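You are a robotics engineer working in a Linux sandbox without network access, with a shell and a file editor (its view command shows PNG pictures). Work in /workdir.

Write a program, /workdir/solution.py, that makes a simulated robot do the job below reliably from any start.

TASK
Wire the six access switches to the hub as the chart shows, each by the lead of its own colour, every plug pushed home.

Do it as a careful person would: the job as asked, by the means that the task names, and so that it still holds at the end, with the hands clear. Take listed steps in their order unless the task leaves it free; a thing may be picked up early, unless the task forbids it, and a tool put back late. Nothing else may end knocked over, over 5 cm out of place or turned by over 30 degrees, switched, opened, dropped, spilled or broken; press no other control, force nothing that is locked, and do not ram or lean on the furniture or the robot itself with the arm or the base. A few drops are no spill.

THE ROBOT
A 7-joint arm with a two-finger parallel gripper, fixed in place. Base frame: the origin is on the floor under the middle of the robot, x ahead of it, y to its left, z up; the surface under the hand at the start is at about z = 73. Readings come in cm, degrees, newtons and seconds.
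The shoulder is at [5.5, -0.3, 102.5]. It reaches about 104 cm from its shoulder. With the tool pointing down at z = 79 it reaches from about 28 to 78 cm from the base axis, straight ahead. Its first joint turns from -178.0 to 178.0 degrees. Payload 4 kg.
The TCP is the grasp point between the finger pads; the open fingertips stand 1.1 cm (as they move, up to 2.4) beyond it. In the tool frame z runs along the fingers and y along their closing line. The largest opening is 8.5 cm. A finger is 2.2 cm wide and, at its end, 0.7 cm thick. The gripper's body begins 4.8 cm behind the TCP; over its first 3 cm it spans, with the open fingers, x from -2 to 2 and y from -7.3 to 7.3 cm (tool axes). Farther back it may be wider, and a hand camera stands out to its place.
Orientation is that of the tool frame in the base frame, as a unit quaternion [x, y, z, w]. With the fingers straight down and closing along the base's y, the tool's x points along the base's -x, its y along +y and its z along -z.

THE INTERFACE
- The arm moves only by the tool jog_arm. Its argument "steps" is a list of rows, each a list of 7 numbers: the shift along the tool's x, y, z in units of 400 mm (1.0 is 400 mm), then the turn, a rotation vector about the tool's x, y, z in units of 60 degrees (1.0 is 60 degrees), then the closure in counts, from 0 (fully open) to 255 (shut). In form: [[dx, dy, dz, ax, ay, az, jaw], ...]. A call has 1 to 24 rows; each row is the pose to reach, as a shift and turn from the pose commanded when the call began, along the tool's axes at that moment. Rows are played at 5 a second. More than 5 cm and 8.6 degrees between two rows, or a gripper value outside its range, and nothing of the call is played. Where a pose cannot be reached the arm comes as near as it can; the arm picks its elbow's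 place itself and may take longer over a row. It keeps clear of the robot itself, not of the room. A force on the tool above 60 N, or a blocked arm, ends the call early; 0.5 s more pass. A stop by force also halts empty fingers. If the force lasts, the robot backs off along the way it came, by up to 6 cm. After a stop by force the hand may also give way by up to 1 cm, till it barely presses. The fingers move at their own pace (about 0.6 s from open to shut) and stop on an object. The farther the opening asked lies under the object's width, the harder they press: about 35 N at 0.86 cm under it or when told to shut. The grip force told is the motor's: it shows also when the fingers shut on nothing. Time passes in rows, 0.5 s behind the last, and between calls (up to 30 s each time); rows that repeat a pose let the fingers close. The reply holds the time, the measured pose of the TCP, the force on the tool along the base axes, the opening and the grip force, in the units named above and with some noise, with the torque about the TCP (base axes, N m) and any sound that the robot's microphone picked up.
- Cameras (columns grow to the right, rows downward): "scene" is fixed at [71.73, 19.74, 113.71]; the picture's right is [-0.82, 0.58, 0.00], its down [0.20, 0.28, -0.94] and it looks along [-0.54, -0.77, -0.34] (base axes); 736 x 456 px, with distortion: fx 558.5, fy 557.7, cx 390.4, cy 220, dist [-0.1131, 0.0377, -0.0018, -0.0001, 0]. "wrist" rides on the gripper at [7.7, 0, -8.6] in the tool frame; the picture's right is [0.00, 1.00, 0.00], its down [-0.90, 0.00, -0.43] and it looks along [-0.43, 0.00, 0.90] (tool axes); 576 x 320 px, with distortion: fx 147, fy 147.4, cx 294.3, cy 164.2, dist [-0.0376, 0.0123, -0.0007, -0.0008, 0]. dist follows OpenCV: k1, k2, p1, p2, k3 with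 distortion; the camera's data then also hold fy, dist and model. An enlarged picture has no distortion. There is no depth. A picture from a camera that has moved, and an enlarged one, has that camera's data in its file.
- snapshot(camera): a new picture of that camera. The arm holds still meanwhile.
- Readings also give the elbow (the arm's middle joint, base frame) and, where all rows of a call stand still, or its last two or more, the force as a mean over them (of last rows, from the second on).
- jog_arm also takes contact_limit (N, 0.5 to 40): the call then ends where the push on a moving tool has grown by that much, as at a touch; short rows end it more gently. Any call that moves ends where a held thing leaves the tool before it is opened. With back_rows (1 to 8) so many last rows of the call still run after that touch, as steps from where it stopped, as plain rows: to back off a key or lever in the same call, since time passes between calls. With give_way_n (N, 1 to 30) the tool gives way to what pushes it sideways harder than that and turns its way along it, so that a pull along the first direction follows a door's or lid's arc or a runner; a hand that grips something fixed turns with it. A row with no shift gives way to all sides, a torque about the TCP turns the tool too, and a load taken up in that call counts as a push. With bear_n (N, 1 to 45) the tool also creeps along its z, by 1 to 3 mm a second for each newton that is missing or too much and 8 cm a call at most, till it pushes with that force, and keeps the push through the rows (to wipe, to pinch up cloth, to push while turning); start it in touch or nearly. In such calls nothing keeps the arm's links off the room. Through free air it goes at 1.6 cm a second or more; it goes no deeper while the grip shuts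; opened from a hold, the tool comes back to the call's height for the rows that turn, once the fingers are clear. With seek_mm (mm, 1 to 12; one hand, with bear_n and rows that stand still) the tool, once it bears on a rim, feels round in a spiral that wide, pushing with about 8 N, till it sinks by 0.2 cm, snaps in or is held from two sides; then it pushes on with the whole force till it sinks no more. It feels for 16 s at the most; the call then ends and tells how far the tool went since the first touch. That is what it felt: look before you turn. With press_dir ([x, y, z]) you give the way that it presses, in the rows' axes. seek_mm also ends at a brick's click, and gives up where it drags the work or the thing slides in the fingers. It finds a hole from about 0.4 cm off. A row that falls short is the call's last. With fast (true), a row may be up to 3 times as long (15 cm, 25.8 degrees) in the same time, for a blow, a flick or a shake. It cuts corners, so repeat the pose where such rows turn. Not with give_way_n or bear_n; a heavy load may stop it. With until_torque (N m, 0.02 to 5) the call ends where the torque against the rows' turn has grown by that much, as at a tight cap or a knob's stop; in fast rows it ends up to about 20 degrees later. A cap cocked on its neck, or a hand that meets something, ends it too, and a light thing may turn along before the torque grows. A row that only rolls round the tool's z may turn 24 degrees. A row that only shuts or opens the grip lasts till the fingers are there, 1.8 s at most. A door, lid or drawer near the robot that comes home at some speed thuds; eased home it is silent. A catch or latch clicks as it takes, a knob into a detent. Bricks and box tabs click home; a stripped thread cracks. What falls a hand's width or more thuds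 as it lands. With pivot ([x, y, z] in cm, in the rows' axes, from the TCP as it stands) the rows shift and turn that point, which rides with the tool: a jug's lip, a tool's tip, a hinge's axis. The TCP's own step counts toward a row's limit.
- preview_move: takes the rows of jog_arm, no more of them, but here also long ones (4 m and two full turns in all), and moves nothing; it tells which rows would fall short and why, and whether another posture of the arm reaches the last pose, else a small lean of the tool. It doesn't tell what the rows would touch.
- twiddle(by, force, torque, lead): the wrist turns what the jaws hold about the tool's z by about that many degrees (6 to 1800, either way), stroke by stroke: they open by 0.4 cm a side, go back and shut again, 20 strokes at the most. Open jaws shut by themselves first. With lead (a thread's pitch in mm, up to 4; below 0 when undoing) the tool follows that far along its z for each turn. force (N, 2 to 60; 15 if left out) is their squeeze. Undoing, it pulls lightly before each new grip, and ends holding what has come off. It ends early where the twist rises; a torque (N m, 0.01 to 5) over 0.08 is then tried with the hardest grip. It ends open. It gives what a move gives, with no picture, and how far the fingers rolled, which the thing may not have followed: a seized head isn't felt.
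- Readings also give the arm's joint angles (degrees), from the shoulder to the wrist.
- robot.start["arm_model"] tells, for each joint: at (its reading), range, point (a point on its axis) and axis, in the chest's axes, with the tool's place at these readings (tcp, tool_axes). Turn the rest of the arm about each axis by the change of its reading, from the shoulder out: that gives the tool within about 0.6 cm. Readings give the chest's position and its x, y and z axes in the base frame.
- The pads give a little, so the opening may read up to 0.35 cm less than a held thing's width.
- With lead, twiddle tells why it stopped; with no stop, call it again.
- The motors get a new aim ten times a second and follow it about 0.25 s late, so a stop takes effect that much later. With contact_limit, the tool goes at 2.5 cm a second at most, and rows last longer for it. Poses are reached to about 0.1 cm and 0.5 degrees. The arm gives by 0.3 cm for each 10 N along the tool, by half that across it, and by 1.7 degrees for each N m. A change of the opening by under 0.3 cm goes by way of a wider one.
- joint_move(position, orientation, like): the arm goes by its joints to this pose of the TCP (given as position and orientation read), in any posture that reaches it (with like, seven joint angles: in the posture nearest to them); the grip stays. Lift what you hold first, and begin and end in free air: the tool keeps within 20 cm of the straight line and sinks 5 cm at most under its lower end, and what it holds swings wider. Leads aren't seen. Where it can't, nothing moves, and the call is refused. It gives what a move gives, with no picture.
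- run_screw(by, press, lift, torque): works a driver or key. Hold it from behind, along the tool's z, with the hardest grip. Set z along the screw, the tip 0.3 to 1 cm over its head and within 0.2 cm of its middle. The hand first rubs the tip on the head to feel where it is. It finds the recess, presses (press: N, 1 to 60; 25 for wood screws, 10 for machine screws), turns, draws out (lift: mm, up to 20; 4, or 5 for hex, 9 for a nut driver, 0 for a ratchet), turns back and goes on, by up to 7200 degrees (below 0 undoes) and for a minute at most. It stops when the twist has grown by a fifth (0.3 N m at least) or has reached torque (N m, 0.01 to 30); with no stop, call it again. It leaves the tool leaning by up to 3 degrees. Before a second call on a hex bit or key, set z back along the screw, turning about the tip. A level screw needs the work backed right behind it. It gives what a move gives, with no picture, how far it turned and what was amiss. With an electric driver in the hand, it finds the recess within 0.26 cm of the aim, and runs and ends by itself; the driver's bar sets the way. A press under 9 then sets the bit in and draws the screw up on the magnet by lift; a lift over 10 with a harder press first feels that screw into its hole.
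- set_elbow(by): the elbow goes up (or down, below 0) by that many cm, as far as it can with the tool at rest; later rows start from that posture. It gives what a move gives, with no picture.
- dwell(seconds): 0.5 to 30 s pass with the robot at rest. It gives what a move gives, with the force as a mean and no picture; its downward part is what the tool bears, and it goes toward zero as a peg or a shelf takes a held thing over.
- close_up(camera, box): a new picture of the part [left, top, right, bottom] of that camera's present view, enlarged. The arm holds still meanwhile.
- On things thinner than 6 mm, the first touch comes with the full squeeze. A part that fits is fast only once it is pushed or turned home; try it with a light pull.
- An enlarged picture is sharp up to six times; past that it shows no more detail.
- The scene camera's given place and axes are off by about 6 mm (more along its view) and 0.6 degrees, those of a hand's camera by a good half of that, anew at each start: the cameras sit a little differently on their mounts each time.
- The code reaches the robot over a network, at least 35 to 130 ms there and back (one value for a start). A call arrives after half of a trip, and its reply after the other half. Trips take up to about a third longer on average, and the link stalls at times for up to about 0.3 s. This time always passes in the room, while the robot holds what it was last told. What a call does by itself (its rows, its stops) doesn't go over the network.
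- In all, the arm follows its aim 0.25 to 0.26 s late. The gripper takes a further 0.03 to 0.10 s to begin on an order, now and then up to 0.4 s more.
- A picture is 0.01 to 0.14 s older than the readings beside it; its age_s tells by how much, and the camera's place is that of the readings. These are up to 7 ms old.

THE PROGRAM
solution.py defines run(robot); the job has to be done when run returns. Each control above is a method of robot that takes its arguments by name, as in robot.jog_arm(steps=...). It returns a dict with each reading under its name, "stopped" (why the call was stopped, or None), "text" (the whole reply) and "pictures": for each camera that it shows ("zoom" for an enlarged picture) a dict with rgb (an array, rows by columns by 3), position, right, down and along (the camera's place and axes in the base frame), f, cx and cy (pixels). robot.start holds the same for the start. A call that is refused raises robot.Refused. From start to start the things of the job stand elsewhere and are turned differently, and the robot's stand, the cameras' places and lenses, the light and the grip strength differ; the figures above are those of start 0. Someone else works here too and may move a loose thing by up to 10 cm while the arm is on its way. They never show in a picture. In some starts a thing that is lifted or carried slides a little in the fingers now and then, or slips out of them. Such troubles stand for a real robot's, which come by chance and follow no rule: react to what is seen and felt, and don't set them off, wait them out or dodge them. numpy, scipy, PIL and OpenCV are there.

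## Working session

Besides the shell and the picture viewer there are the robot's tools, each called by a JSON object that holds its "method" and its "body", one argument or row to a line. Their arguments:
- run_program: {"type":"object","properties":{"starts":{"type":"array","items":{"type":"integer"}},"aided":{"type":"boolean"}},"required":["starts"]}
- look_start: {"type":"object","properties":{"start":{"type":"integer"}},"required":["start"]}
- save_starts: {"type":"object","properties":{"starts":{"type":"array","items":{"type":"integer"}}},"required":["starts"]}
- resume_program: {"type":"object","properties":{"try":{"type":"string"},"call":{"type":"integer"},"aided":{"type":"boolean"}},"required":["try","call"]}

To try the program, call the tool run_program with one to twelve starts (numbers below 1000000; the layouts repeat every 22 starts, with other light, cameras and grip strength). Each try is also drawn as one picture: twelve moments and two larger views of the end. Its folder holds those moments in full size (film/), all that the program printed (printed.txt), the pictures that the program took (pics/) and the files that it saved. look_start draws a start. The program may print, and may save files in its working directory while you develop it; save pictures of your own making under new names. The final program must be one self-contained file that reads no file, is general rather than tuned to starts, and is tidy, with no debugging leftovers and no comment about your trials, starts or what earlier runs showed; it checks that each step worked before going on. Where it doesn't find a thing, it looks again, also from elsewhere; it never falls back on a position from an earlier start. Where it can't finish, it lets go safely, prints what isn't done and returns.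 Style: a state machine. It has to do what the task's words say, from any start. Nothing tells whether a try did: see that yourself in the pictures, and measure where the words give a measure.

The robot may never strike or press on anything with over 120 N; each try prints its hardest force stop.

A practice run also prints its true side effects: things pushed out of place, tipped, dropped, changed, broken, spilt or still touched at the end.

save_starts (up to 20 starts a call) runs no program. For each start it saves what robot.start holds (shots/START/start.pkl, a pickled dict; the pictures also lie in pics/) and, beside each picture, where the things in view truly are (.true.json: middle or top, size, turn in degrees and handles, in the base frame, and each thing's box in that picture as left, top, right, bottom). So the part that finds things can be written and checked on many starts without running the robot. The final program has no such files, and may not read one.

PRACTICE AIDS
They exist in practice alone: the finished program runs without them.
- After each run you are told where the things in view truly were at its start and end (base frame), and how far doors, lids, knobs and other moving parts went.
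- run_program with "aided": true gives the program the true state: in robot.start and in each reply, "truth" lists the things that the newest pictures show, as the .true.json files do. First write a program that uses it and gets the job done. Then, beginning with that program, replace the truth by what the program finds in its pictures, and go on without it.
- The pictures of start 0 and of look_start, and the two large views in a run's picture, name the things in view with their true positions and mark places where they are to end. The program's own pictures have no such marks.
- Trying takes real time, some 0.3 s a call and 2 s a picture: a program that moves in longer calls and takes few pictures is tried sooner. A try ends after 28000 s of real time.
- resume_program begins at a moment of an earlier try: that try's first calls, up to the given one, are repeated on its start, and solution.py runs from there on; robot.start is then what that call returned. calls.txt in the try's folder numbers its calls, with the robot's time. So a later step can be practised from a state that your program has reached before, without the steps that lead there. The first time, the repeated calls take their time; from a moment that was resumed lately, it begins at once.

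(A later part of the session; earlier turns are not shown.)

```bash
cd /workdir && cat src/b_arm.py src/d_chart.py
```

```text
# ---------------------------------------------------------------- the arm

@dataclass
class Pose:
    """A place of the TCP and the tool's axes there."""
    place: np.ndarray
    axes: np.ndarray

    @classmethod
    def holding(cls, point, target, yaw, tilt):
        """The pose of this yaw and tilt that has a point of the tool frame at `target`."""
        axes = tool_axes(yaw, tilt)
        return cls(target - axes @ point, axes)

    @property
    def yaw(self):
        return heading([-self.axes[1, 1], self.axes[0, 1]])

    @property
    def tilt(self):
        return angle_between(self.axes[:, 2], -UP)

    def shifted(self, by):
        return Pose(self.place + by, self.axes)

    def backed(self, by):
        return self.shifted(-by * self.axes[:, 2])

    def turn_to(self, other):
        return Rotation.from_matrix(self.axes.T @ other.axes).as_rotvec(degrees=True)

    def is_near(self, other, distance, angle):
        return np.linalg.norm(other.place - self.place) <= distance and np.linalg.norm(self.turn_to(other)) <= angle

    def path_to(self, other, step):
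        """Poses on the straight way to another, at most `step` cm and 8 degrees apart; this one is left out."""
        shift, spin = other.place - self.place, self.turn_to(other)
        count = int(max(np.linalg.norm(shift) / step, np.linalg.norm(spin) / 8)) + 1
        return [Pose(self.place + share * shift, self.axes @ Rotation.from_rotvec(np.radians(share * spin)).as_matrix())
                for share in np.arange(1, count + 1) / count]

    def to_base(self, points):
        return self.place + np.asarray(points) @ self.axes.T

    def to_tool(self, points):
        return (np.asarray(points) - self.place) @ self.axes


def ball_joint(first, bend, last):
    """The turn made by three joints in a row, as in the shoulder and the wrist."""
    return turn(UP, first) @ turn(LEFT, bend) @ turn(UP, last)


def ball_joint_angles(turns):
    """For each of several turns both sets of angles that make it: bent one way, and bent the other."""
    angles = np.degrees([np.arctan2(turns[:, 1, 2], turns[:, 0, 2]), np.arccos(np.clip(turns[:, 2, 2], -1, 1)),
                         np.arctan2(turns[:, 2, 1], -turns[:, 2, 0])]).T
    return np.array([angles, wrap(angles * [1, -1, 1] + [180, 0, 180])])


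def triangle_angle(a, b, opposite):
    return np.degrees(np.arccos(np.clip((a * a + b * b - opposite * opposite) / (2 * a * b), -1, 1)))


class Arm:
    """Moves the hand and takes the hand camera's pictures."""

    def __init__(self, robot):
        self.robot = robot
        self.mount = np.zeros(6)
        self.heard = ""
        self.shoulder = np.array(robot.start["chest position"]) + [robot.start["arm_model"]["point"][0][0], 0, 0]
        self.note(robot.start)
        self.jaw = self.counts(self.width)
        self.wide = View(robot.start["pictures"]["wrist"])
        self.lens_place = self.pose.to_tool(self.wide.told_place)
        self.lens_axes = self.wide.told_axes @ self.pose.axes

    def note(self, reply):
        self.pose = Pose(np.array(reply["position"], float), Rotation.from_quat(reply["orientation"]).as_matrix())
        self.joints = np.array(reply["joint angles"], float)
        self.width = reply["grip_width"]
        self.force = np.array(reply.get("mean force", reply["contact_force"]), float)
        self.heard += " ".join(line for line in reply["text"].splitlines() if line.startswith("heard"))
        self.reply = reply  # dev

    def call(self, control, **arguments):
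        """Runs one of the robot's moves; False if it was refused or stopped."""
        try:
            reply = control(**arguments)
        except self.robot.Refused as refusal:
            log("REFUSED", refusal)
            return False
        self.note(reply)
        return not reply["stopped"]

    # ------------------------------------------------------------ postures

    def hand_at(self, joints):
        upper = ball_joint(joints[0], joints[1], -joints[2])
        fore = upper @ turn(LEFT, joints[3])
        hand = fore @ ball_joint(-joints[4], joints[5], 180 - joints[6])
        return Pose(self.shoulder + UPPER_ARM * upper[:, 2] + FOREARM * fore[:, 2] + HAND_LENGTH * hand[:, 2], hand)

    def postures(self, pose):
        """Joint angles for a pose: one row for each bend of the wrist and each swing of the elbow."""
        span = pose.backed(HAND_LENGTH).place - self.shoulder
        length = np.linalg.norm(span)
        elbow = 180 - triangle_angle(UPPER_ARM, FOREARM, length)
        lift = angle_between(span, UP) - triangle_angle(UPPER_ARM, length, FOREARM)
        upper = turn(span / length, ELBOW_SWINGS) @ ball_joint(heading(span), lift, 0)
        shoulder = ball_joint_angles(upper)[int(lift < 0)] * [1, 1, -1]
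        wrists = ball_joint_angles((upper @ turn(LEFT, elbow)).transpose(0, 2, 1) @ pose.axes)
        return np.vstack([np.column_stack([shoulder, np.full(len(wrist), elbow), wrap([0, 0, 180] + wrist * [-1, 1, -1])])
                          for wrist in wrists])

    def strains(self, poses):
        """For each posture, how near it comes to a limit or to a straight joint: 0 at ease, 1 and more out of reach."""
        joints = np.abs([self.postures(pose) for pose in poses])
        limits = 1 - ((JOINT_LIMITS - joints) / JOINT_MARGINS).min(2)
        return np.max([limits, (60 - joints[..., 3]) / 38, (30 - joints[..., 5]) / 30], (0, 1)).clip(min=0)

    def strain(self, *poses):
        return self.strains(poses).min()

    def within_reach(self, pose):
        """This pose, moved on the level to or from the shoulder as little as it takes to reach it at ease."""
        inward = level(heading(self.shoulder - pose.place))
        poses = [pose.shifted(by * inward) for by in sorted(range(-8, 17, 2), key=abs)]
        return min(poses, key=lambda pose: max(self.strain(pose), 0.85))

    def best_posture(self, *poses):
        """The posture for the first pose that serves them all and is near the present one, and its cost."""
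        joints, strains = self.postures(poses[0]), self.strains(poses)
        costs = 2 * strains ** 2 + 10 * (strains >= 1) + np.tile(ELBOW_SWINGS / 90, 2) ** 2 + 0.9 * (joints[:, 5] < 0) \
            + np.linalg.norm(joints - self.joints, axis=1) / 250
        return joints[costs.argmin()], costs.min()

    # ------------------------------------------------------------ moves

    @staticmethod
    def counts(width):
        return float(np.clip(255 * (1 - width / 8.5), 0, 255))

    def jog(self, poses, **options):
        rows = [[*(self.pose.to_tool(pose.place) / 40).tolist(), *(self.pose.turn_to(pose) / 60).tolist(), self.jaw]
                for pose in poses]
        return self.call(self.robot.jog_arm, steps=rows, **options)

    def go(self, *route, step=4.0, limit=None):
        """Goes in straight lines; True if the hand got to the end.  With `limit` it stops at a push of that many N."""
        path = [pose for a, b in zip((self.pose, *route), route) for pose in a.path_to(b, step)]
        options = {} if limit is None else {"contact_limit": limit}
        return all(self.jog(path[k:k + 20], **options) and self.pose.is_near(path[k:k + 20][-1], 1.2, 4)
                   for k in range(0, len(path), 20))

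    def swing(self, pose, joints):
        """Goes by the joints to a pose, in the posture nearest to the given one; True if the hand got there."""
        self.call(self.robot.joint_move, position=pose.place.tolist(),
                  orientation=Rotation.from_matrix(pose.axes).as_quat().tolist(), like=joints.tolist())
        if np.abs(self.joints - joints).max() > 12: log("POSTURE", self.joints.round(), joints.round())  # dev
        return self.pose.is_near(pose, 1.2, 4)

    def press(self, force, rows):
        """Creeps straight down, for the time of so many rows, till the hand bears on something with this force."""
        self.jog([self.pose] * rows, bear_n=force, press_dir=(-self.pose.axes[2]).tolist())

    def grip(self, width):
        self.jaw = self.counts(width)
        self.jog([self.pose] * 2)

    # ------------------------------------------------------------ pictures

    def aimed_at(self, target, yaw, tilt, distance):
        """The pose from which the camera sees `target` that far off, a little above its axis and the fingers."""
        sight = unit(self.lens_axes[2] - 0.21 * self.lens_axes[1])
        return Pose.holding(self.lens_place + distance * sight, target, yaw, tilt)

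    def snapshot(self):
        return View(self.robot.snapshot(camera="wrist")["pictures"]["wrist"], self.mount)

    def wide_view(self):
        """The hand camera's present field of view, with no new picture."""
        self.wide.told_place = self.pose.to_base(self.lens_place)
        self.wide.told_axes = self.lens_axes @ self.pose.axes.T
        self.wide.correct(self.mount)
        return self.wide

    def close_up(self, points):
        """An enlarged picture that holds these points."""
        return View(zoom_on(self.robot, "wrist", self.wide_view(), points), self.mount)

    def mosaic(self, points, zoom=2.4):
        """Enlarged pictures that cover these points, joined into one."""
        wide = self.wide_view()
        pixels = np.clip(wide.project(points), 0, wide.size)
        low, high = pixels.min(0), pixels.max(0)
        counts = np.maximum(np.ceil((high - low) * zoom / wide.size - 0.15), 1).astype(int)
        step = (high - low) / counts
        tiles = [enlarge(self.robot, "wrist", wide.size, low + step * cell - 3, low + step * cell + step + 3)
                 for cell in np.ndindex(*counts)]
        focal = zoom * wide.focal[0]
        corners = np.array([(np.array([[0, 0], wide.size]) - [t["cx"], t["cy"]]) * focal / t["f"] for t in tiles])
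        centre = -corners[:, 0].min(0)
        width, height = (corners[:, 1].max(0) + centre).astype(int)
        rgb = np.zeros((height, width, 3), np.uint8)
        for tile in sorted(tiles, key=lambda t: t["f"]):
            gain = focal / tile["f"]
            warp = np.array([[gain, 0, centre[0] - gain * tile["cx"]], [0, gain, centre[1] - gain * tile["cy"]]])
            cv2.warpAffine(tile["rgb"], warp, (width, height), rgb, cv2.INTER_LINEAR, cv2.BORDER_TRANSPARENT)
        return View({**tiles[-1], "rgb": rgb, "f": focal, "cx": centre[0], "cy": centre[1]}, self.mount)


def enlarge(robot, camera, size, low, high):
    half = size / 2 * np.clip(np.max((high - low) / size), 1 / 6, 1)
    middle = np.clip((low + high) / 2, half, size - half)
    box = [int(round(edge)) for edge in (*(middle - half), *(middle + half))]
    return robot.close_up(camera=camera, box=box)["pictures"]["zoom"]


def zoom_on(robot, camera, wide, points):
    pixels = np.clip(wide.project(points), 0, wide.size)
    return enlarge(robot, camera, wide.size, pixels.min(0), pixels.max(0))


def box_around(points, margin):
    """Points that span the given ones and a margin on the level."""
    return np.concatenate([np.atleast_2d(points) + margin * level(yaw) for yaw in range(0, 360, 45)])
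# ---------------------------------------------------------------- the chart

class Chart:
    """The leaning card: where it stands, and which hub socket it gives each colour."""

    def __init__(self, foot, yaw, lean=CHART_LEAN):
        self.foot, self.across = np.asarray(foot, float), level(yaw)
        self.upward = turn(self.across, -lean) @ UP
        self.normal = np.cross(self.across, self.upward)
        self.wiring = None

    def point(self, across, up):
        return self.foot + np.multiply.outer(across, self.across) + np.multiply.outer(up, self.upward)

    def marks(self):
        """The middle of each row's disc and the end of its line, from the top row down."""
        heights = CHART_TOP_ROW - CHART_PITCH * np.arange(6)
        return np.stack([self.point(np.full(6, x), heights) for x in (CHART_DISC_X, CHART_LINE_END_X)], 1)

    def clearance(self, points):
        """Distance to the card, with the space behind it counted as part of it."""
        offset = np.asarray(points) - self.foot
        front = offset @ self.normal
        outside = [np.abs(offset @ self.across) - CHART_WIDTH / 2, offset @ self.upward - CHART_HEIGHT,
                   np.maximum(front, -front - 16)]
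        return np.linalg.norm(np.maximum(outside, 0), axis=0) + np.minimum(np.max(outside, 0), 0)

    def numeral_scores(self, view, row):
        """How well the numeral in a row's box matches each of 1 to 6."""
        middle = self.point(CHART_BOX_X, CHART_TOP_ROW - CHART_PITCH * row)
        sheet = Sheet(middle, self.across, -self.upward, (-1.6, 1.6), (-1.9, 1.9), 0.1)
        ink = -view.sample(sheet.grid()).astype(np.float32).mean(2)
        scores = []
        for glyph in NUMERALS:
            pattern = np.array([[mark == "#" for mark in line] for line in glyph.split()], np.float32)
            pattern = cv2.GaussianBlur(cv2.resize(pattern, None, fx=2, fy=2), (0, 0), 0.7)
            scores.append(cv2.matchTemplate(ink, pattern, cv2.TM_CCOEFF_NORMED).max())
        return scores


def chart_rows(view):
    """For each colour seen as a disc with a line to its right: the pixels of the disc and of the line's end."""
    rows = {}
    for colour in range(len(COLOURS)):
        mask = cv2.morphologyEx((view.labels == colour).astype(np.uint8), cv2.MORPH_CLOSE, np.ones((1, 7), np.uint8))
        count, parts, stats, _ = cv2.connectedComponentsWithStats(mask)
        for part in sorted(range(1, count), key=lambda k: -stats[k, cv2.CC_STAT_WIDTH])[:6]:
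            shape = (parts == part).astype(np.uint8)
            depth = cv2.distanceTransform(shape, cv2.DIST_L2, 5)
            middle = np.argwhere(depth > 0.6 * depth.max()).mean(0)[::-1]
            pixels = np.argwhere(shape)[:, ::-1]
            end = pixels[pixels[:, 0] == pixels[:, 0].max()].mean(0)
            if depth.max() > 4 and 7 < (end[0] - middle[0]) / depth.max() < 24 \
                    and middle[0] - pixels[:, 0].min() < 2.5 * depth.max() and len(pixels) < 16 * depth.max() ** 2:
                rows[colour] = (middle, end)
                break
    return rows


def read_chart(view, bench):
    """The chart as this picture shows it, or None if it can't be read for certain."""
    rows = chart_rows(view)
    if len(rows) < len(COLOURS):
        return None
    colours = sorted(rows, key=lambda colour: rows[colour][0][1])
    pixels = np.array([rows[colour] for colour in colours])

    def chart_at(x):
        return Chart([x[0], x[1], bench.table_z + CHART_FOOT], x[2], x[3])

    start = [*bench.point(0, 32)[:2], heading(bench.across), CHART_LEAN]
    fit = least_squares(lambda x: np.r_[(view.project(chart_at(x).marks()) - pixels).ravel(), x[3] - CHART_LEAN],
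                        start, loss="soft_l1")
    if np.median(np.abs(fit.fun)) > 2:
        return None
    chart = chart_at(fit.x)
    scores = np.array([chart.numeral_scores(view, row) for row in range(6)])
    numerals = linear_sum_assignment(-scores)[1]
    if scores[np.arange(6), numerals].min() < 0.6 or np.sum(scores.argmax(1) == numerals) < 5:
        return None
    chart.wiring = {colour: int(numeral) for colour, numeral in zip(colours, numerals)}
    return chart
```

```bash
cd /workdir && cat src/c_row.py src/e_leads.py
```

```text
# ---------------------------------------------------------------- the switches and the hub

def find_caps(view, table_z):
    """The switches' caps in a picture: {colour index: centre}."""
    sheet = Sheet.around([0, 0, table_z + CAP_HEIGHT], 90, 0.3)
    flat = view.sample(sheet.grid())
    labels = colour_labels(flat)
    brightness = flat.max(2)
    around = np.radians(np.arange(0, 360, 10))
    caps = {}
    for colour in range(len(COLOURS)):
        mask = cv2.morphologyEx((labels == colour).astype(np.uint8), cv2.MORPH_CLOSE, disc(4))
        mask = cv2.morphologyEx(binary_fill_holes(mask).astype(np.uint8), cv2.MORPH_OPEN, disc(5))
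        best = 0.0
        for contour in cv2.findContours(mask, cv2.RETR_EXTERNAL, cv2.CHAIN_APPROX_NONE)[0]:
            (col, row), sides, _ = cv2.minAreaRect(contour)
            short, long = sorted(np.multiply(sides, sheet.step))
            if not (1.4 * CAP_RADIUS < short < 2.5 * CAP_RADIUS and long < 3.2 * CAP_RADIUS):
                continue
            reach = np.linspace(1.15, 1.5, 4)[:, None] * CAP_RADIUS / sheet.step
            rim = map_coordinates(brightness, [row + reach * np.sin(around), col + reach * np.cos(around)], order=0)
            dark = np.mean(((rim > 0) & (rim < 0.5 * brightness[int(row), int(col)] + 15)).any(0))
            if dark > max(best, 0.25):
                best, caps[colour] = dark, sheet.point(col, row)
    return in_line(caps)


def in_line(points):
    """The largest subset of a dict of points that lies in one row."""
    best = {}
    for a in points.values():
        for b in points.values():
            if 5 < np.linalg.norm(b - a) < 75:
                normal = np.cross(UP, unit(b - a))
                row = {k: p for k, p in points.items()
                       if abs((p - a) @ normal) < 4 and np.linalg.norm(p - (a + b) / 2) < 70}
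                best = max(best, row, key=len)
    return best


def socket_contrast(flat, colour):
    """What stands out at a socket: darkness on the hub (colour None), colourfulness on a switch."""
    flat = flat.astype(np.float32)
    if colour is None:
        return -flat.mean(2)
    return flat.max(2) - flat.min(2)


def socket_response(view, sheet, colour):
    """How much each place of the sheet looks like the middle of a socket."""
    grid = sheet.grid()
    flat = view.sample(grid)
    outer, inner = (HUB_DISC, -1.0) if colour is None else (RING_OUTER, RING_INNER)
    half = int(round((outer + 0.3) / sheet.step))
    radius = np.hypot(*np.mgrid[-half:half + 1, -half:half + 1]) * sheet.step
    pattern = np.clip(np.minimum(outer - radius, radius - inner) / sheet.step, -1, 1).astype(np.float32)
    contrast = socket_contrast(flat, colour)
    response = np.pad(cv2.matchTemplate(contrast, pattern, cv2.TM_CCOEFF_NORMED), half)
    response[cv2.erode(view.sees(grid).astype(np.uint8), disc(half)) == 0] = 0
    if colour is not None:
        own = cv2.blur((colour_labels(flat) == colour).astype(np.float32), (2 * half, 2 * half))
        response[own < 0.08] = 0
    return response, contrast


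def find_socket(view, guess, colour, search):
    """The middle of the socket near `guess`, on the level of `guess`, or None."""
    sheet = Sheet.around(guess, search + 1.3, 0.04)
    response, contrast = socket_response(view, sheet, colour)
    row, col = np.unravel_index(response.argmax(), response.shape)
    if response[row, col] < 0.45:
        return None
    middle = np.array([col, row], float)
    spokes = np.array([level(yaw)[:2] for yaw in np.arange(0, 360, 7.5)])
    radii = ((HUB_DISC if colour is None else RING_OUTER) + np.arange(-0.2, 0.201, 0.01)) / sheet.step
    design = np.column_stack([spokes, np.ones(len(spokes))])
    for _ in range(2):
        places = middle + spokes[:, None] * radii[:, None]
        drop = np.maximum(-np.diff(map_coordinates(contrast, [places[..., 1], places[..., 0]], order=1)), 0) ** 3
        edge = drop @ (radii[1:] + radii[:-1]) / 2 / (drop.sum(1) + 1e-9)
        fit = least_squares(lambda x: design @ x - edge, [0, 0, radii.mean()], loss="cauchy", f_scale=0.3)
        middle += fit.x[:2]
    return sheet.point(*middle) if np.mean(np.abs(fit.fun) < 0.6) > 0.6 else None


def find_hub(view, middle, across):
    """Rough places of the six hub sockets, in order along `across`, or None."""
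    best, sockets = 0.4, None
    for skew in (-3, -1.5, 0, 1.5, 3):
        axis = turn(UP, skew) @ across
        sheet = Sheet(middle, axis, np.cross(UP, axis), (-16, 16), (-6, 6), HUB_PITCH / 35)
        response = cv2.dilate(socket_response(view, sheet, None)[0], np.ones((3, 7), np.uint8))
        width = response.shape[1] - 5 * 35
        total = np.mean([response[:, 35 * k:35 * k + width] for k in range(6)], 0)
        row, col = np.unravel_index(cv2.blur(total, (5, 3)).argmax(), total.shape)
        if total[row, col] > best:
            best, sockets = total[row, col], sheet.point(col + 35 * np.arange(6), np.full(6, row))
    return sockets


class Bench:
    """The sockets: 0 to 5 are the hub's, in the order of their numbers; 6 to 11 the switches', by colour."""

    def __init__(self, sockets):
        self.sockets = np.array(sockets, float)
        self.sightings = []

    @property
    def caps(self):
        return self.sockets[6:] - CAP_TO_SOCKET * self.away + (CAP_HEIGHT - BLOCK_HEIGHT) * UP

    @property
    def table_z(self):
        return self.sockets[0, 2] - HUB_HEIGHT

    @property
    def across(self):
        return unit(self.sockets[5] - self.sockets[0])

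    @property
    def away(self):
        return np.cross(UP, self.across)

    @property
    def origin(self):
        return self.sockets[:6].mean(0) - HUB_HEIGHT * UP

    def point(self, across, away, up=0.0):
        return self.origin + across * self.across + away * self.away + up * UP

    def local(self, points):
        return (np.asarray(points) - self.origin) @ np.column_stack([self.across, self.away, UP])

    def groups(self):
        """The sockets' indices from left to right: those of the left switches, of the hub, of the right switches."""
        return np.split(np.argsort(self.local(self.sockets)[:, 0]), [3, 9])

    def times_seen(self, index):
        return sum(seen == index for seen, _, _ in self.sightings)

    def look(self, view, search):
        """Notes every socket that this picture shows well."""
        for index, socket in enumerate(self.sockets):
            if view.sees(socket, 15) and view.scale(socket) > 8 and unit(view.place - socket)[2] > 0.55:
                found = find_socket(view, socket, None if index < 6 else index - 6, search)
                if found is not None:
                    self.sightings.append((index, view, view.project(found)))

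    def adjust(self, mount):
        """Fits the sockets and the camera's mount to all sightings; returns the mount and the misses in cm."""
        def unpack(x):
            hub = x[6:9] + np.outer(np.arange(6) - 2.5, HUB_PITCH * level(x[9]))
            return np.vstack([hub, np.column_stack([x[11:].reshape(6, 2), np.full(6, x[8] + x[10])])])

        def misses(x):
            sockets = unpack(x)
            for view in {view for _, view, _ in self.sightings}:
                view.correct(x[:6])
            return np.array([(view.project(sockets[i]) - pixel) / view.scale(sockets[i])
                             for i, view, pixel in self.sightings])

        step_down = BLOCK_HEIGHT - HUB_HEIGHT
        start = np.r_[mount, self.sockets[:6].mean(0), heading(self.across), step_down, self.sockets[6:, :2].ravel()]
        expected = np.r_[np.zeros(6), start[6:]]
        spread = np.r_[[0.4] * 3, [0.008] * 3, [3.0] * 4, 0.3, [3.0] * 12]
        fit = least_squares(lambda x: np.r_[misses(x).ravel() / 0.015, 0.7 * (x - expected) / spread], start,
                            loss="soft_l1", f_scale=2.0, x_scale=spread)
        self.sockets = unpack(fit.x)
        return fit.x[:6], np.linalg.norm(misses(fit.x), axis=1)
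# ---------------------------------------------------------------- the leads

def outline_table(sides, ends):
    """Outline points as columns: place along the plug, radius, angle round it, and the end (1, -1) they mark."""
    rows = [(ahead, radius, 90, 0) for places, radius in sides for ahead in places]
    rows += [(ahead, radius, arc, np.sign(ahead + 1)) for ahead, radius, arcs in ends for arc in arcs]
    return np.array([(a, r, sign * np.radians(arc), end) for a, r, arc, end in rows for sign in (-1, 1)]).T


LOOSE_OUTLINE = outline_table([(np.linspace(-0.25, -2.55, 7), 0.543)],
                              [(0.0, 0.5, (26, 38, 50)), (-BARREL_LENGTH, 0.5, (60, 66))])
HELD_OUTLINE = outline_table([((-0.12, -0.19, -0.26), 0.543), ((0.3, 0.55, 0.8, 1.05), 0.175), ((1.28,), 0.137),
                              ((-3.0,), 0.371), ((-3.25,), 0.335), ((-3.5,), 0.299)],
                             [(PIN_LENGTH, 0.04, (90,)), (0.0, 0.5, (5, 15, 26, 36, 46, 56)),
                              (-BARREL_LENGTH, 0.5, (60, 66)), (-BARREL_LENGTH - RELIEF_LENGTH, 0.265, (55, 65))])


@dataclass
class Plug:
    """`face` is the middle of the barrel's front face; `way` points along the pin."""
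    colour: int
    face: np.ndarray
    way: np.ndarray
    score: float = 0.0

    def at(self, ahead):
        return self.face + np.multiply.outer(ahead, self.way)

    @property
    def middle(self):
        return self.at(-BARREL_LENGTH / 2)

    @property
    def tail(self):
        return self.at(-BARREL_LENGTH - RELIEF_LENGTH)

    @property
    def pitch(self):
        return float(np.degrees(np.arcsin(np.clip(self.way[2], -1, 1))))

    def seen_from(self, pose):
        """This plug in the tool frame of a pose."""
        return Plug(self.colour, pose.to_tool(self.face), self.way @ pose.axes)

    def carried_to(self, pose):
        """This plug, given in the tool frame, with the hand at a pose."""
        return Plug(self.colour, pose.to_base(self.face), pose.axes @ self.way)


def chroma(rgb):
    """Pixels as complex numbers: the angle is the hue, the size the saturation."""
    return rgb @ np.exp(2j * np.pi * np.arange(3) / 3) / (rgb.max(-1) + 15.0)


def colourfulness(rgb, view, colour):
    """How strongly each pixel has the hue that this colour has in a view, whatever its brightness."""
    turned = chroma(rgb) * np.exp(-1j * np.angle(chroma(view.rgb[view.labels == colour]).sum()))
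    return np.maximum(turned.real - 1.5 * np.abs(turned.imag), 0)


def plug_likeness(views, colour, faces, ways):
    """For many guesses at once: how much of a plug's shape has the colour, less how much around it has."""
    inside = [(s, r) for s in (-0.2, -0.8, -1.35, -1.9, -2.5) for r in (-0.36, 0, 0.36)] + [(-3.1, 0), (-3.5, 0)] * 3
    outside = [(s, r) for s in (-0.3, -1.35, -2.4, -3.3) for r in (-0.78, 0.78)] + [(0.6, 0), (1.0, 0)] * 3
    ahead, aside = np.array(inside + outside).T
    weight = np.r_[np.full(len(inside), 1 / len(inside)), np.full(len(outside), -1 / len(outside))]
    total = 0
    for view in views:
        sides = unit(np.cross(ways, faces - view.place))
        points = faces[:, None] + ahead[:, None] * ways[:, None] + aside[:, None] * sides[:, None]
        total = total + (view.lookup(view.labels, points, -1) == colour) @ weight
    return total / len(views)


def plug_outline(plug, eye, held):
    """Points on a plug's outline as seen from `eye`, and the directions that lead out of it there."""
    ahead, radius, arc, end = HELD_OUTLINE if held else LOOSE_OUTLINE
    side = unit(np.cross(plug.way, plug.face - eye))
    near = np.cross(plug.way, side)
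    centres = plug.at(ahead)
    hidden = np.where(end * ((eye - centres) @ plug.way) > 0, -1, 1)
    points = centres + radius[:, None] * (np.outer(hidden * np.cos(arc), near) + np.outer(np.sin(arc), side))
    return points, np.outer(end, plug.way) + np.outer(np.sign(arc) * (end == 0), side)


def outline_edges(view, plug, search, held):
    """The edge near each outline point: pixels, their normals, and which were found."""
    points, normals = plug_outline(plug, view.place, held)
    pixels = view.project(points)
    across = unit(view.project(points + 0.05 * normals) - pixels)
    scale = view.scale(plug.face)
    steps = np.arange(-search * scale - 1, search * scale + 1.01, 0.5)
    places = (pixels[:, None] + steps[:, None] * across[:, None]).astype(np.float32)
    profile = cv2.remap(view.rgb, places[..., 0], places[..., 1], cv2.INTER_LINEAR).astype(np.float32)
    if held:
        drop = np.linalg.norm(np.diff(cv2.GaussianBlur(np.sqrt(profile + 4), (7, 1), 1.2), axis=1), axis=2) / 5
    else:
        drop = -np.diff(cv2.GaussianBlur(colourfulness(profile, view, plug.colour), (7, 1), 1.2), axis=1).clip(max=0)
    peak = drop.argmax(1)
    weight = drop ** 2 * (np.abs(np.arange(drop.shape[1]) - peak[:, None]) <= 3)
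    offset = weight @ (steps[1:] - 0.25) / (weight.sum(1) + 1e-12)
    found = (drop.max(1) > 0.02) & (peak > 0) & (peak < drop.shape[1] - 1) & view.sees(points, 3)
    return pixels + offset[:, None] * across, across, found


def fit_plug(views, plug, side, spread, searches, held=False):
    """Moves a plug till its outline lies on the edges in the views; its score is the share of the outline that fits.

    `spread` gives the likely errors: along the plug, across it and along `side`, then the tilts to those two.
    """
    axes = np.array([plug.way, np.cross(side, plug.way), side])

    def moved(x):
        way = unit(plug.way + x[3:] @ axes[1:])
        return Plug(plug.colour, plug.middle + x[:3] @ axes + way * BARREL_LENGTH / 2, way)

    def misses(x):
        now = moved(x)
        return np.array([((view.project(plug_outline(now, view.place, held)[0]) - pixels) * across).sum(1) * found
                         for view, (pixels, across, found) in zip(views, edges)])

    x = np.zeros(5)
    for search in searches:
        edges = [outline_edges(view, moved(x), search, held) for view in views]
        x = least_squares(lambda x: np.r_[misses(x).ravel(), x / spread], x, loss="cauchy", f_scale=0.8,
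                          x_scale=spread, ftol=1e-3).x
    allowed = max(1.2, (0.02 if held else 0.04) * max(view.scale(plug.face) for view in views))
    fits = (np.abs(misses(x)) < allowed) & np.array([found for _, _, found in edges])
    ends = (HELD_OUTLINE if held else LOOSE_OUTLINE)[3] != 0
    result = moved(x)
    result.score = min(fits[:, ends].mean(), fits[:, ~ends].mean()) if held else fits.mean()
    return result


def fit_loose_plug(views, plug):
    side = unit(np.cross(plug.way, UP + 0.01))
    return fit_plug(views, plug, side, np.array([1.0, 1.0, 1.0, 0.5, 0.5]), (0.35, 0.2, 0.15))


def fit_held_plug(view, plug, side):
    """The plug between the fingers, which close along `side`.  It may have slid or turned since it was last seen."""
    def fit(guess):
        return fit_plug([view], guess, side, np.array([0.5, 0.4, 0.2, 0.2, 0.08]), (0.2, 0.1, 0.06, 0.05), held=True)

    best = fit(plug)
    changes = product((0, 0.3, -0.3, 0.6, -0.6, 0.9, -0.9, 1.2, -1.2), (0, 18, -18), (0, 0.2, -0.2))
    for slide, swing, skew in sorted(changes, key=lambda change: np.abs(change) @ [1, 0.04, 2]):
        if best.score > 0.72:
            break
        way = unit(turn(side, swing) @ plug.way + skew * side)
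        other = fit(Plug(plug.colour, plug.at(-2.2) + (2.2 + slide) * way, way))
        if other.score > best.score + 0.08:
            best = other
    return best


def socket_is_bare(views, socket):
    """Whether one of these views shows nothing coloured where a plug would stand in this socket."""
    spine = box_around(socket + np.outer(np.arange(1.2, 3.3, 0.2), UP), 0.25).reshape(8, -1, 3)
    return any(np.mean((view.lookup(view.labels, spine, 0) < 0).all(0)) > 0.6 for view in views)


def standing_gap(view, socket, colour):
    """How far a plug stands out of its socket, by the rims of its barrel; None if the view doesn't show its foot."""
    gaps = np.arange(-0.12, PIN_LENGTH, 0.02)
    toward = heading(view.place - socket)
    rims = socket + np.array([0.54 * level(toward + arc) for arc in range(-50, 51, 10)]) + gaps[:, None, None] * UP
    shades = cv2.GaussianBlur(np.sqrt(view.rgb.astype(np.float32) + 4), (0, 0), 0.8)

    def edge(height):
        step = view.sample(rims + (height + 0.05) * UP, shades) - view.sample(rims + (height - 0.05) * UP, shades)
        return np.median(np.linalg.norm(step, axis=2), axis=1)

    def share(height, labels):
        return np.isin(view.lookup(view.labels, rims + height * UP, -1), labels).mean(1)

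    shown = np.min([*(share(height, (-1, colour)) for height in (-0.25, -0.1)),
                    *(share(height, colour) for height in (0.1, 0.4)),
                    *(1 - share(height, -1) for height in (0.9, 1.5, 2.4))], 0) > 0.7
    foot, shoulder = edge(0) * shown, np.max([edge(BARREL_LENGTH + play) for play in (-0.1, -0.05, 0)], 0)
    best = (np.sqrt(foot) * np.clip(shoulder, 0.2, 0.5)).argmax()
    return gaps[best] if best > 0 and foot[best] > 1.2 else None


def settled(plug, table_z, doubt):
    """The plug flat on the table if it is within `doubt` of that, else no steeper than its height allows."""
    rise = plug.middle[2] - table_z - BARREL_RADIUS
    rise *= rise > doubt
    slope = np.clip(plug.way[2], *np.array([-2, 2]) * rise / BARREL_LENGTH)
    way = np.sqrt(1 - slope ** 2) * level(heading(plug.way)) + slope * UP
    return Plug(plug.colour, np.r_[plug.middle[:2], table_z + BARREL_RADIUS + rise] + way * BARREL_LENGTH / 2, way)


class Leads:
    """The leads in three views from above: for each its points, its middle line, its plugs and what lies on it."""

    def __init__(self, views, bench, chart):
        self.views, self.bench = views, bench
        for view in views:
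            self.blank_fixed_colours(view, bench, chart)
        self.points, self.plugs = [], []
        for colour in range(len(COLOURS)):
            points, girth = self.carve(colour)
            keep = (chart.clearance(points) > 0.7) | (points[:, 2] < bench.table_z + 1.3)
            self.points.append(thinned(points[keep], 0.25))
            self.plugs.append(self.find_plugs(colour, points[keep], girth[keep]))
        self.lines = [whole_line(points) for points in self.points]
        hidden = [hidden_stretches(points, line) for points, line in zip(self.points, self.lines)]
        self.covered_by = [{other for other, points in enumerate(self.points) if other != colour and len(stretch)
                            and cKDTree(points).query(stretch)[0].min() < 0.45} for colour, stretch in enumerate(hidden)]
        self.points = [np.vstack(both) for both in zip(self.points, hidden)]

    @staticmethod
    def blank_fixed_colours(view, bench, chart):
        """Takes the caps, their socket rings and the chart's discs out of a view's colour labels."""
        circle = np.array([level(yaw) for yaw in range(0, 360, 20)])
        for colour in range(len(COLOURS)):
            cap = bench.caps[colour] + (CAP_RADIUS + 0.15) * circle
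            shapes = [np.vstack([cap, cap - 1.1 * UP]), bench.sockets[6 + colour] + (RING_OUTER + 0.15) * circle]
            shapes += [middle + 2.1 * circle[:, :2] @ [chart.across, chart.upward] for middle, _ in chart.marks()]
            blank = np.zeros(view.labels.shape, np.uint8)
            for shape in shapes:
                if view.sees(shape).any():
                    cv2.fillConvexPoly(blank, cv2.convexHull(np.rint(view.project(shape)).astype(np.int32)), 1)
            view.labels[(blank > 0) & (view.labels == colour)] = -1

    def carve(self, colour):
        """Points that have the colour in all views, and the least half-width in cm that it has there."""
        masks = [(view.labels == colour).astype(np.uint8) for view in self.views]
        first = self.views[0]
        rays = first.rays(np.argwhere(masks[0])[:, ::-1])
        rays = rays[rays[:, 2] < -0.3]
        ground = self.bench.local(first.place + rays * (self.bench.table_z - first.place[2]) / rays[:, 2:])
        rays = rays[(np.abs(ground[:, 0]) < 75) & (ground[:, 1] > -25) & (ground[:, 1] < 50)]
        heights = self.bench.table_z + np.r_[np.arange(0.1, 4, 0.15), np.arange(4, 20, 0.25)]
        points = (first.place + rays[:, None] * ((heights - first.place[2]) / rays[:, 2:])[..., None]).reshape(-1, 3)
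        for view, mask in zip(self.views[1:], masks[1:]):
            points = points[view.lookup(mask, points, 0) > 0]
        girth = np.full(len(points), np.inf)
        for view, mask in zip(self.views, masks):
            depth = cv2.distanceTransform(cv2.morphologyEx(mask, cv2.MORPH_CLOSE, disc(2)), cv2.DIST_L2, 5) - 0.5
            girth = np.minimum(girth, view.lookup(depth, points, 0) / view.scale(points))
        return points, girth

    def find_plugs(self, colour, points, girth):
        ways = np.array([np.cos(pitch) * level(yaw) + np.sin(pitch) * UP for yaw in range(0, 360, 10)
                         for pitch in np.radians([-85, -60, -40, -20, 0, 20, 40])])
        ahead = BARREL_LENGTH / 2 + np.arange(-1.0, 1.01, 0.25)
        plugs = []
        for _ in range(5):
            if not len(points) or girth.max() < 0.27:
                break
            near = np.linalg.norm(points - points[girth.argmax()], axis=1)
            core = (near < 1.5) & (girth > 0.75 * girth.max())
            middle = points[core].mean(0)
            faces = (middle + ahead[:, None, None] * ways).reshape(-1, 3)
            guesses = np.tile(ways, (len(ahead), 1))
            likeness = plug_likeness(self.views, colour, faces, guesses)
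            best = likeness.argmax()
            used = near < 1.5
            if likeness[best] > 0.45:
                plug = fit_loose_plug(self.views, Plug(colour, faces[best], guesses[best]))
                likeness = plug_likeness(self.views, colour, plug.face[None], plug.way[None])[0]
                plug.score = min(likeness, plug.score + 0.15)
                if plug.score > 0.55 and all(np.linalg.norm(plug.middle - p.middle) > 1.0 for p in plugs):
                    plugs.append(plug)
                    used |= distance_to_segment(points, plug.face, plug.tail) < 1.1
            points, girth = points[~used], girth[~used]
        return sorted(plugs, key=lambda plug: -plug.score)[:2]


def trace_cable(points, start):
    """The middle line of a cable's points, in steps of about 1 cm, from `start` to the far end."""
    nodes = thinned(points, 0.6)
    if len(nodes) < 5:
        return np.empty((0, 3))
    gaps = np.linalg.norm(nodes[:, None] - nodes, axis=2)
    lengths, before = dijkstra(np.where(gaps < 5, gaps + 2 * np.maximum(gaps - 1.2, 0), 0), return_predecessors=True,
                               indices=np.linalg.norm(nodes - start, axis=1).argmin())
    node, path = np.where(np.isfinite(lengths), lengths, -1).argmax(), []
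    while node >= 0:
        middle = points[np.linalg.norm((points - nodes[node]) * [1, 1, 0.6], axis=1) < 0.8].mean(0)
        if not path or np.linalg.norm(middle - path[-1]) > 0.8:
            path.append(middle)
        node = before[node]
    return np.array(path[::-1])


def whole_line(points):
    """The middle line of a cable from end to end."""
    line = trace_cable(points, np.median(points, 0)) if len(points) else points
    return trace_cable(points, line[-1]) if len(line) else line


def hidden_stretches(points, line):
    """Points that join a cable's points where something hides it."""
    if len(line) < 2:
        return np.empty((0, 3))
    line = np.vstack([np.linspace(a, b, int(np.linalg.norm(b - a) / 0.15) + 2) for a, b in zip(line, line[1:])])
    return line[cKDTree(points).query(line)[0] > 0.3]


def cables_near(views, place, table_z):
    """For each colour the points round a place that have it in all these views."""
    span = np.arange(-4.5, 4.5, 0.15)
    grid = np.stack(np.meshgrid(place[0] + span, place[1] + span, np.arange(table_z + 0.1, place[2] + 1.2, 0.15)), -1)
    labels = np.array([view.lookup(view.labels, grid, -1) for view in views])
    return [grid[(labels == colour).all(0)] for colour in range(len(COLOURS))]


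def thinned(points, cell):
    """One point, the mean, for each cube of that size."""
    if not len(points):
        return points
    _, group, counts = np.unique(np.floor(points / cell), axis=0, return_inverse=True, return_counts=True)
    return np.stack([np.bincount(group.ravel(), points[:, k]) for k in range(3)], 1) / counts[:, None]


def distance_to_segment(points, a, b):
    share = np.clip((points - a) @ (b - a) / ((b - a) @ (b - a)), 0, 1)
    return np.linalg.norm(points - a - np.multiply.outer(share, b - a), axis=-1)
```

```bash
cd /workdir && cat src/f_room.py; cat src/x_dev.py
```

```text
# ---------------------------------------------------------------- room for the hand

def hand_balls(width):
    """Balls that fill the hand and its mouth: centres in the tool frame, radii, and which are fingertips."""
    half = width / 2
    finger = [(x, half + 0.35, z, 0.35) for x in (0.28, 0.82) for z in (2.1, 1.6, 1.05, 0.5)]
    finger += [(0.55, half + 0.7, -0.2, 0.7), (0.55, half + 0.75, -1.2, 0.75), (0.6, half + 1.2, -2.0, 0.85),
               (1.1, 0.7 * half + 0.9, -3.5, 1.0), (1.1, 0.4 * half + 1.2, -5.2, 1.0), (0.4, 4.6, -7.3, 1.5)]
    finger += [(0.4, y, z, 0.9) for y, z in np.linspace((half + 2.4, -2.7), (5.5 + 0.25 * half, -6.4), 5)]
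    balls = [(sx * x, sy * y, z, r) for x, y, z, r in finger for sx in (-1, 1) for sy in (-1, 1)]
    balls += [(0, y, -7.4, 2.2) for y in (-2.4, 0, 2.4)] + [(0, 0, z, 3.9) for z in (-11.5, -14)]
    balls += [(0, 0, z, 4.9) for z in range(-17, -38, -4)] + [(8, 0, -9.7, 2.0), (5.5, 0, -11, 1.3)]
    balls += [(-4.1, y, z, 1.6) for y in (-1.3, 0, 1.3) for z in (-9.7, -11.4)]
    balls += [(6, y, -15.5, 2.4) for y in (-3, 0, 3)] + [(x, 0, z, 0.5) for x in (-0.5, 0.5) for z in (1.2, 0, -1.2, -2.4)]
    balls = np.array(balls, float)
    return balls[:, :3], balls[:, 3], balls[:, 3] < 0.5


def box_distance(points, low, high):
    return np.linalg.norm(np.maximum(np.maximum(np.subtract(low, points), np.subtract(points, high)), 0), axis=-1)


def post_distance(points, top, radius):
    offset = points - top
    return np.hypot(np.maximum(np.hypot(offset[..., 0], offset[..., 1]) - radius, 0), np.maximum(offset[..., 2], 0))


class Room:
    """What the hand has to keep off: the firm things, and the leads, which give way."""

    def __init__(self, bench, chart, taken, cables):
        self.bench, self.chart, self.taken, self.cables = bench, chart, taken, cables
        self.trees = [cKDTree(points) for points in cables]
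        self.top = max([bench.table_z, *(np.sort(points[:, 2])[-5] for points in cables if len(points) > 5)])

    def with_cables(self, cables):
        return Room(self.bench, self.chart, self.taken, [np.vstack(both) for both in zip(self.cables, cables)])

    def without_flat_cables(self):
        return Room(self.bench, self.chart, self.taken,
                    [points[points[:, 2] > self.bench.table_z + 0.8] for points in self.cables])

    def clearance(self, points, but=None):
        """Distance to the hub, the switches, the chart and the standing plugs but the one in socket `but`."""
        bench = self.bench
        local = bench.local(points)
        folded = np.concatenate([np.abs(local[..., :1]), local[..., 1:]], -1)
        distances = [self.chart.clearance(points) - 0.4, box_distance(local, *HUB_BOX), box_distance(folded, *HUB_FEET)]
        for cap, socket in zip(bench.caps, bench.local(bench.sockets[6:])):
            distances.append(post_distance(points, cap, CAP_RADIUS + 0.5))
            distances.append(box_distance(local - socket, *BLOCK_BOX))
        for index in self.taken - {but}:
            top = bench.sockets[index] + (BARREL_LENGTH + RELIEF_LENGTH) * UP
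            distances.append(post_distance(points, top, BARREL_RADIUS))
        return np.min(distances, 0)

    def hand_clearance(self, poses, width, but=None):
        """The least gap between hand and firm things; the fingertips may come nearer, and touch the table."""
        centres, radii, tips = hand_balls(width)
        points = np.array([pose.to_base(centres) for pose in poses])
        gaps = self.clearance(points, but) - radii + 0.2 * tips
        return min(gaps.min(), (points[..., 2] - radii)[:, ~tips].min() - self.bench.table_z)

    def lead_distance(self, points, but=None):
        return np.min([tree.query(points, distance_upper_bound=8)[0].clip(max=8)
                       for colour, tree in enumerate(self.trees) if colour != but], 0)

    def brush(self, poses, width, but=None):
        """How deep the hand dips into leads other than the one of colour `but`, summed over these poses."""
        centres, radii, _ = hand_balls(width)
        points = np.array([pose.to_base(centres) for pose in poses])
        return np.maximum(radii - self.lead_distance(points, but), 0).max(1).sum()

    def pinch_gap(self, pose, width, but):
        """The gap between other leads and the space that the fingertips sweep as they shut."""
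        span = np.linspace(-width / 2 - 0.7, width / 2 + 0.7, 13)
        points = [(x, y, z) for x in np.linspace(-1.05, 1.05, 6) for y in span for z in (2.35, 1.9, 1.4, 0.9)]
        return self.lead_distance(pose.to_base(points), but).min()

    def snare_gap(self, pose, width, but):
        """The gap between other leads and the way down of the fingers' mouth: what crosses that gets caught."""
        mouth = pose.to_base([(0, y, FINGER_CORNER[2]) for y in np.linspace(-width / 2, width / 2, 5)])
        return self.lead_distance(mouth + np.arange(2, 24, 0.5)[:, None, None] * UP, but).min()


# ---------------------------------------------------------------- planning

def plan_route(arm, chart, goal, posture, height):
    """Poses with their postures that lead up to `height`, across and down to a goal, keeping off the chart."""
    centres, radii, _ = hand_balls(arm.width)

    def misses(joints, even, place):
        pose = arm.hand_at(joints)
        points = pose.to_base(centres)
        crowding = [height - 3 - (points[:, 2] - radii).min(),
                    2.5 - (chart.clearance(points) - radii).min() if chart else 0,
                    (pose.tilt - 65) / 10, *(np.abs(joints) - JOINT_LIMITS) / 2]
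        return np.r_[pose.place - place, (joints - even) / 8, 3 * np.maximum(crowding, 0)]

    count = int(max(np.linalg.norm(goal.place - arm.pose.place) / 16, np.abs(posture - arm.joints).max() / 35)) + 1
    route = []
    for even, place in zip(np.linspace(arm.joints, posture, count + 1), np.linspace(arm.pose.place, goal.place, count + 1)):
        joints = least_squares(misses, even, args=(even, np.r_[place[:2], max(place[2], height)]), ftol=1e-3).x
        route.append((arm.hand_at(joints), joints))
    return [step for step in route if not step[0].is_near(arm.pose, 2, 6) and not step[0].is_near(goal, 2, 6)] \
        + [(goal, posture)]


@dataclass
class Grasp:
    """A pose of the hand, its opening, how hard it is to get there, and the plug as it will sit in the tool frame."""
    pose: Pose
    width: float
    cost: float
    held: Plug = None


def tip_corner(tilt):
    """The fingertips' lower corner in the tool frame."""
    return FINGER_CORNER * [np.clip(tilt / 20, -1, 1), 1, 1]


def nominal_hold(colour, angle, behind):
    """A plug in the tool frame at `angle` to the fingers, whose corner is `behind` its face and flush with its side."""
    way = turn(LEFT, angle) @ UP
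    return Plug(colour, FINGER_CORNER + behind * way + BARREL_RADIUS * np.cross(LEFT, way), way)


def opening(skew, play):
    """How wide the fingers open to come down skew on a plug."""
    return (2 * BARREL_RADIUS + 2.2 * abs(np.sin(np.radians(skew)))) / np.cos(np.radians(skew)) + play


def reach_cost(arm, room, pose, width, colour):
    """What it takes to bring the open fingers down to a pose on a lead; inf if they can't get there."""
    descent = [pose.shifted(height * UP) for height in (0, 1.5, 4, 8)]
    gap = room.pinch_gap(pose, width, colour)
    if gap < 0.18:
        return np.inf
    strain, firm = arm.strain(descent[0], descent[-1]), room.hand_clearance(descent, width)
    snare = room.snare_gap(pose, width, colour)
    if strain >= 1 or firm < 0.3 or snare < 0.5:
        return np.inf
    return 2 * strain ** 2 + max(0.8 - firm, 0) + 8 * max(0.5 - gap, 0) + 2 * max(1.2 - snare, 0) \
        + 0.3 * room.brush(descent, width, colour)


def plan_grasp(arm, room, plug, holds):
    """The best way to take a loose plug so that it can be plugged in, or None.

    `holds` gives a cost for each angle between plug and fingers.  These may come `skew` to the plug, as they turn it
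    into line when they shut.
    """
    def choice_cost(choice):
        skew, angle, behind, play = choice
        return abs(skew) / 20 + holds[angle] + abs(behind - 2.1) + 0.6 * (1.4 - play)

    best = None
    for choice in sorted(product((0, 12, -12, 24, -24, 36, -36), holds, (2.1, 1.8, 2.35), (1.4, 0.9, 0.55)),
                         key=choice_cost):
        if best and choice_cost(choice) > best.cost - 0.1:
            break
        skew, angle, behind, play = choice
        tilt = 90 + plug.pitch - angle
        width = opening(skew, play)
        held = nominal_hold(plug.colour, angle, behind)
        pose = Pose.holding(held.at(-behind), plug.at(-behind), heading(plug.way) + skew, tilt)
        pose = pose.shifted(max(room.bench.table_z - pose.to_base(tip_corner(tilt))[2], 0) * UP)
        cost = choice_cost(choice) + reach_cost(arm, room, pose, width, plug.colour)
        if cost < (best.cost if best else np.inf):
            best = Grasp(pose, width, cost, held)
    return best


def plan_shallow_grasp(arm, room, plug):
    """The best way to shift a plug with the fingertips, keeping them above the cables that lie beside it, or None."""
    room, best = room.without_flat_cables(), None
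    for skew, behind, play, flip in product((0, 15, -15, 30, -30, 45, -45), (1.4, 0.7, 2.1), (1.2, 0.6), (0, 180)):
        cost = abs(skew) / 20 + abs(behind - 1.4) + 0.6 * (1.2 - play) + flip / 360
        if best and cost > best.cost - 0.1:
            continue
        middle = plug.at(-behind)
        tips = np.r_[middle[:2], max(middle[2] - BARREL_RADIUS, room.bench.table_z + 2 * CABLE_RADIUS)]
        pose = Pose.holding(tip_corner(0), tips, heading(plug.way) + skew + flip, 0)
        width = opening(skew, play)
        cost += reach_cost(arm, room, pose, width, plug.colour)
        if cost < (best.cost if best else np.inf):
            way = level(heading(plug.way) + skew)
            best = Grasp(pose, width, cost, Plug(plug.colour, middle + behind * way, way).seen_from(pose))
    return best


def plan_pinch(arm, room, colour, line, anchor, tried):
    """The best way to take a lead by its cable near the start of `line`, or None; `tried` are places to shun.

    Cable that the line doesn't account for is taken to hang beyond its start.
    """
    if len(line) < 3:
        return None
    lengths = np.r_[0, np.cumsum(np.linalg.norm(np.diff(line, axis=0), axis=1))]
    reaches = np.zeros(len(line)) if anchor is None else np.linalg.norm(line - anchor, axis=1)
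    unseen = max(CABLE_LENGTH - reaches.min() - lengths[-1 if anchor is None else reaches.argmin()] - 2, 0)
    best = None
    for index in range(1, min(len(line) - 1, 22)):
        point, way = line[index], unit(line[index - 1] - line[index + 1])
        beyond = min(lengths[index] + unseen, CABLE_LENGTH - reaches[index] - 3)
        if abs(way[2]) > 0.75 or room.clearance(point) < 0.3 or beyond > CABLE_LENGTH - 16:
            continue
        base = lengths[index] / 5 + 3 * sum(np.linalg.norm(point - place) < 2 for place in tried)
        for skew, tilt, width, flip in product((0, 25, -25, 45, -45), (25, 45, 0, -25), (2.2, 1.3), (0, 180)):
            cost = base + abs(skew) / 30 + abs(tilt - 25) / 60 + 0.5 * (2.2 - width) + flip / 360
            if best and cost > best.cost - 0.1:
                continue
            width += abs(skew) / 30
            corner = np.r_[point[:2], max(point[2] - 0.9, room.bench.table_z)]
            pose = Pose.holding(tip_corner(tilt), corner, heading(way) + skew + flip, tilt)
            cost += reach_cost(arm, room, pose, width, colour)
            if cost < (best.cost if best else np.inf):
                along = level(heading(way) + skew)
                face = corner + 0.4 * UP + (beyond + RELIEF_LENGTH + BARREL_LENGTH) * along
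                best = Grasp(pose, width, cost, Plug(colour, face, along).seen_from(pose))
    return best


def overhang(held):
    """The length of cable between the fingers and a held lead's plug."""
    return (held.tail - tip_corner(0)) @ held.way


def plan_laying(arm, room, held, other_end, anchored):
    """Where to lay a held end of a lead so that its plug is easy to take again, or None.

    The cable is stiff and pushes the plug along unless it lies nearly stretched; an anchored one must not go taut.
    A free end that is not behind the row is dragged there.
    """
    bench, now, beyond = room.bench, held.carried_to(arm.pose), overhang(held)
    stretch = CABLE_LENGTH + (20 if bench.local(other_end)[1] < 2 else 0)
    tilt = float(np.clip(wrap(90 * np.sign(held.way[0]) - np.degrees(np.arctan2(held.way[0], held.way[2]))), -30, 50))
    options = []
    for across, away, lean in product(range(-39, 40, 3), range(8, 27, 2), range(0, 181, 20)):
        way = level(heading(bench.across) + lean)
        plug = Plug(held.colour, bench.point(across, away, BARREL_RADIUS) + way * BARREL_LENGTH / 2, way)
        span, bend = np.linalg.norm(plug.tail - other_end), abs(wrap(heading(plug.tail - other_end) - heading(way)))
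        cost = np.linalg.norm(plug.middle - now.middle) / 20 + abs(away - 14) / 12 + 1 - way[:2] @ now.way[:2]
        if not anchored:
            options.append((cost + abs(way @ bench.away) + bend / 60 + max(stretch - span, 0) / 4, plug))
        elif np.linalg.norm(plug.tail - beyond * way - other_end) < CABLE_LENGTH - beyond - 6:
            options.append((cost + bend / 20 + abs(CABLE_LENGTH - 10 - span) / 3, plug))
    if not options:
        return None
    spines = np.array([plug.at(np.arange(-5.0, 3.0)) for _, plug in options])
    space = np.minimum(room.lead_distance(spines, held.colour), room.clearance(spines) - 1).min(1)
    costs = np.array([cost for cost, _ in options]) + 2 * np.maximum(2.5 - space, 0)
    for plug in (options[index][1] for index in costs.argsort()[:80]):
        pose = Pose.holding(held.middle, plug.middle, heading(plug.way) + (180 if held.way[0] < 0 else 0), tilt)
        lowest = pose.to_base([tip_corner(tilt), held.face, held.at(-BARREL_LENGTH)])[:, 2] \
            - [0, BARREL_RADIUS, BARREL_RADIUS]
        pose = pose.shifted((bench.table_z - lowest.min()) * UP)
        if bench.local(pose.place)[1] > 5 and reach_cost(arm, room, pose, 3.0, held.colour) < 2:
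            grasp = plan_grasp(arm, room, plug, HOLDS)
            if grasp and grasp.cost < 2:
                return pose
    return None


def plugging_pose(socket, held, yaw):
    """The hand that has the plug `held` (in the tool frame) upright and home in the socket."""
    axes = tool_axes(yaw, -np.degrees(np.arctan2(held.way[0], held.way[2])))
    axes = turn(level(yaw), np.degrees(np.arcsin(held.way[1]))) @ axes
    return Pose(socket - axes @ held.face, axes)


def stand_off(bench, berth):
    """Where the hand waits before it brings a plug to its socket, pushing other leads aside."""
    return berth.shifted(2.5 * bench.away + (PIN_LENGTH + 2.5) * UP)


def plan_plugging(arm, room, index, held):
    """The best pose of the hand for a plug that is home in a socket, or None.

    The hand leans away from the robot if it can, which tips the cable towards the robot, off the loose leads.
    """
    best = None
    for lean in sorted(range(-180, 180, 10), key=abs):
        cost = (lean / (50 if index < 6 else 75)) ** 2
        if best and cost > best.cost:
            break
        pose = plugging_pose(room.bench.sockets[index], held, heading(room.bench.away) + lean)
        sweep = [stand_off(room.bench, pose), pose, pose.shifted(2 * UP), pose.backed(2), pose.backed(5)]
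        firm, strain = room.hand_clearance(sweep, RELEASE_WIDTH, but=index), arm.strain(*sweep)
        if firm > 0.3 and strain < 1:
            cost += 2 * strain ** 2 + max(1.0 - firm, 0) + 0.25 * room.brush(sweep, RELEASE_WIDTH, held.colour)
            if best is None or cost < best.cost:
                best = Grasp(pose, RELEASE_WIDTH, cost, held)
    return best


def plan_berths(arm, room, index, colour):
    """For each angle of hold with which a plug can go into this socket, the best pose of the hand."""
    berths = {angle: plan_plugging(arm, room, index, nominal_hold(colour, angle, 2.1)) for angle in HOLDS}
    return {angle: berth for angle, berth in berths.items() if berth}


def best_berth(arm, room, index, colour):
    """The best way to take hold of the plug that stands in a socket, or None."""
    return min(plan_berths(arm, room, index, colour).values(), key=lambda berth: berth.cost, default=None)


def hold_costs(berths):
    """What each angle of hold costs more than the best of them."""
    costs = {angle: HOLDS[angle] + berth.cost for angle, berth in berths.items()}
    return {angle: cost - min(costs.values()) for angle, cost in costs.items()}
import pickle, time
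np.set_printoptions(precision=3, suppress=True, linewidth=250)
_LOG = []
_N = [0]
_T0 = time.time()
def log(*a):
    _LOG.append(" ".join(str(x) for x in a))
    with open("log.txt", "a") as f: f.write(_LOG[-1] + "\n")
_print = print
def print(*a):
    log("PRINT", *a); _print(*a)
def clock(arm): return f"t={arm.reply.get('clock')} real={time.time()-_T0:.0f}"
def keep_survey(job, views):
    _N[0] += 1
    log("survey", _N[0])
    pickle.dump(dict(home=dict(job.plugged), views=[dict(jpg=cv2.imencode('.png', v.rgb[:, :, ::-1])[1], position=v.told_place, right=v.told_axes[0], down=v.told_axes[1], along=v.told_axes[2], f=v.focal[0], cx=v.centre[0], cy=v.centre[1]) for v in views]), open(f"survey{_N[0]:02d}.pkl", "wb"))
def film(job, tag):
    b = job.bench
    z = zoom_on(job.robot, "scene", job.scene, [b.point(x, y, z) for x in (-36, 36) for y in (-8, 22) for z in (0, 16)])
    cv2.imwrite(f"f{_N[0]:02d}_{tag}.png", z["rgb"][:, :, ::-1])
```

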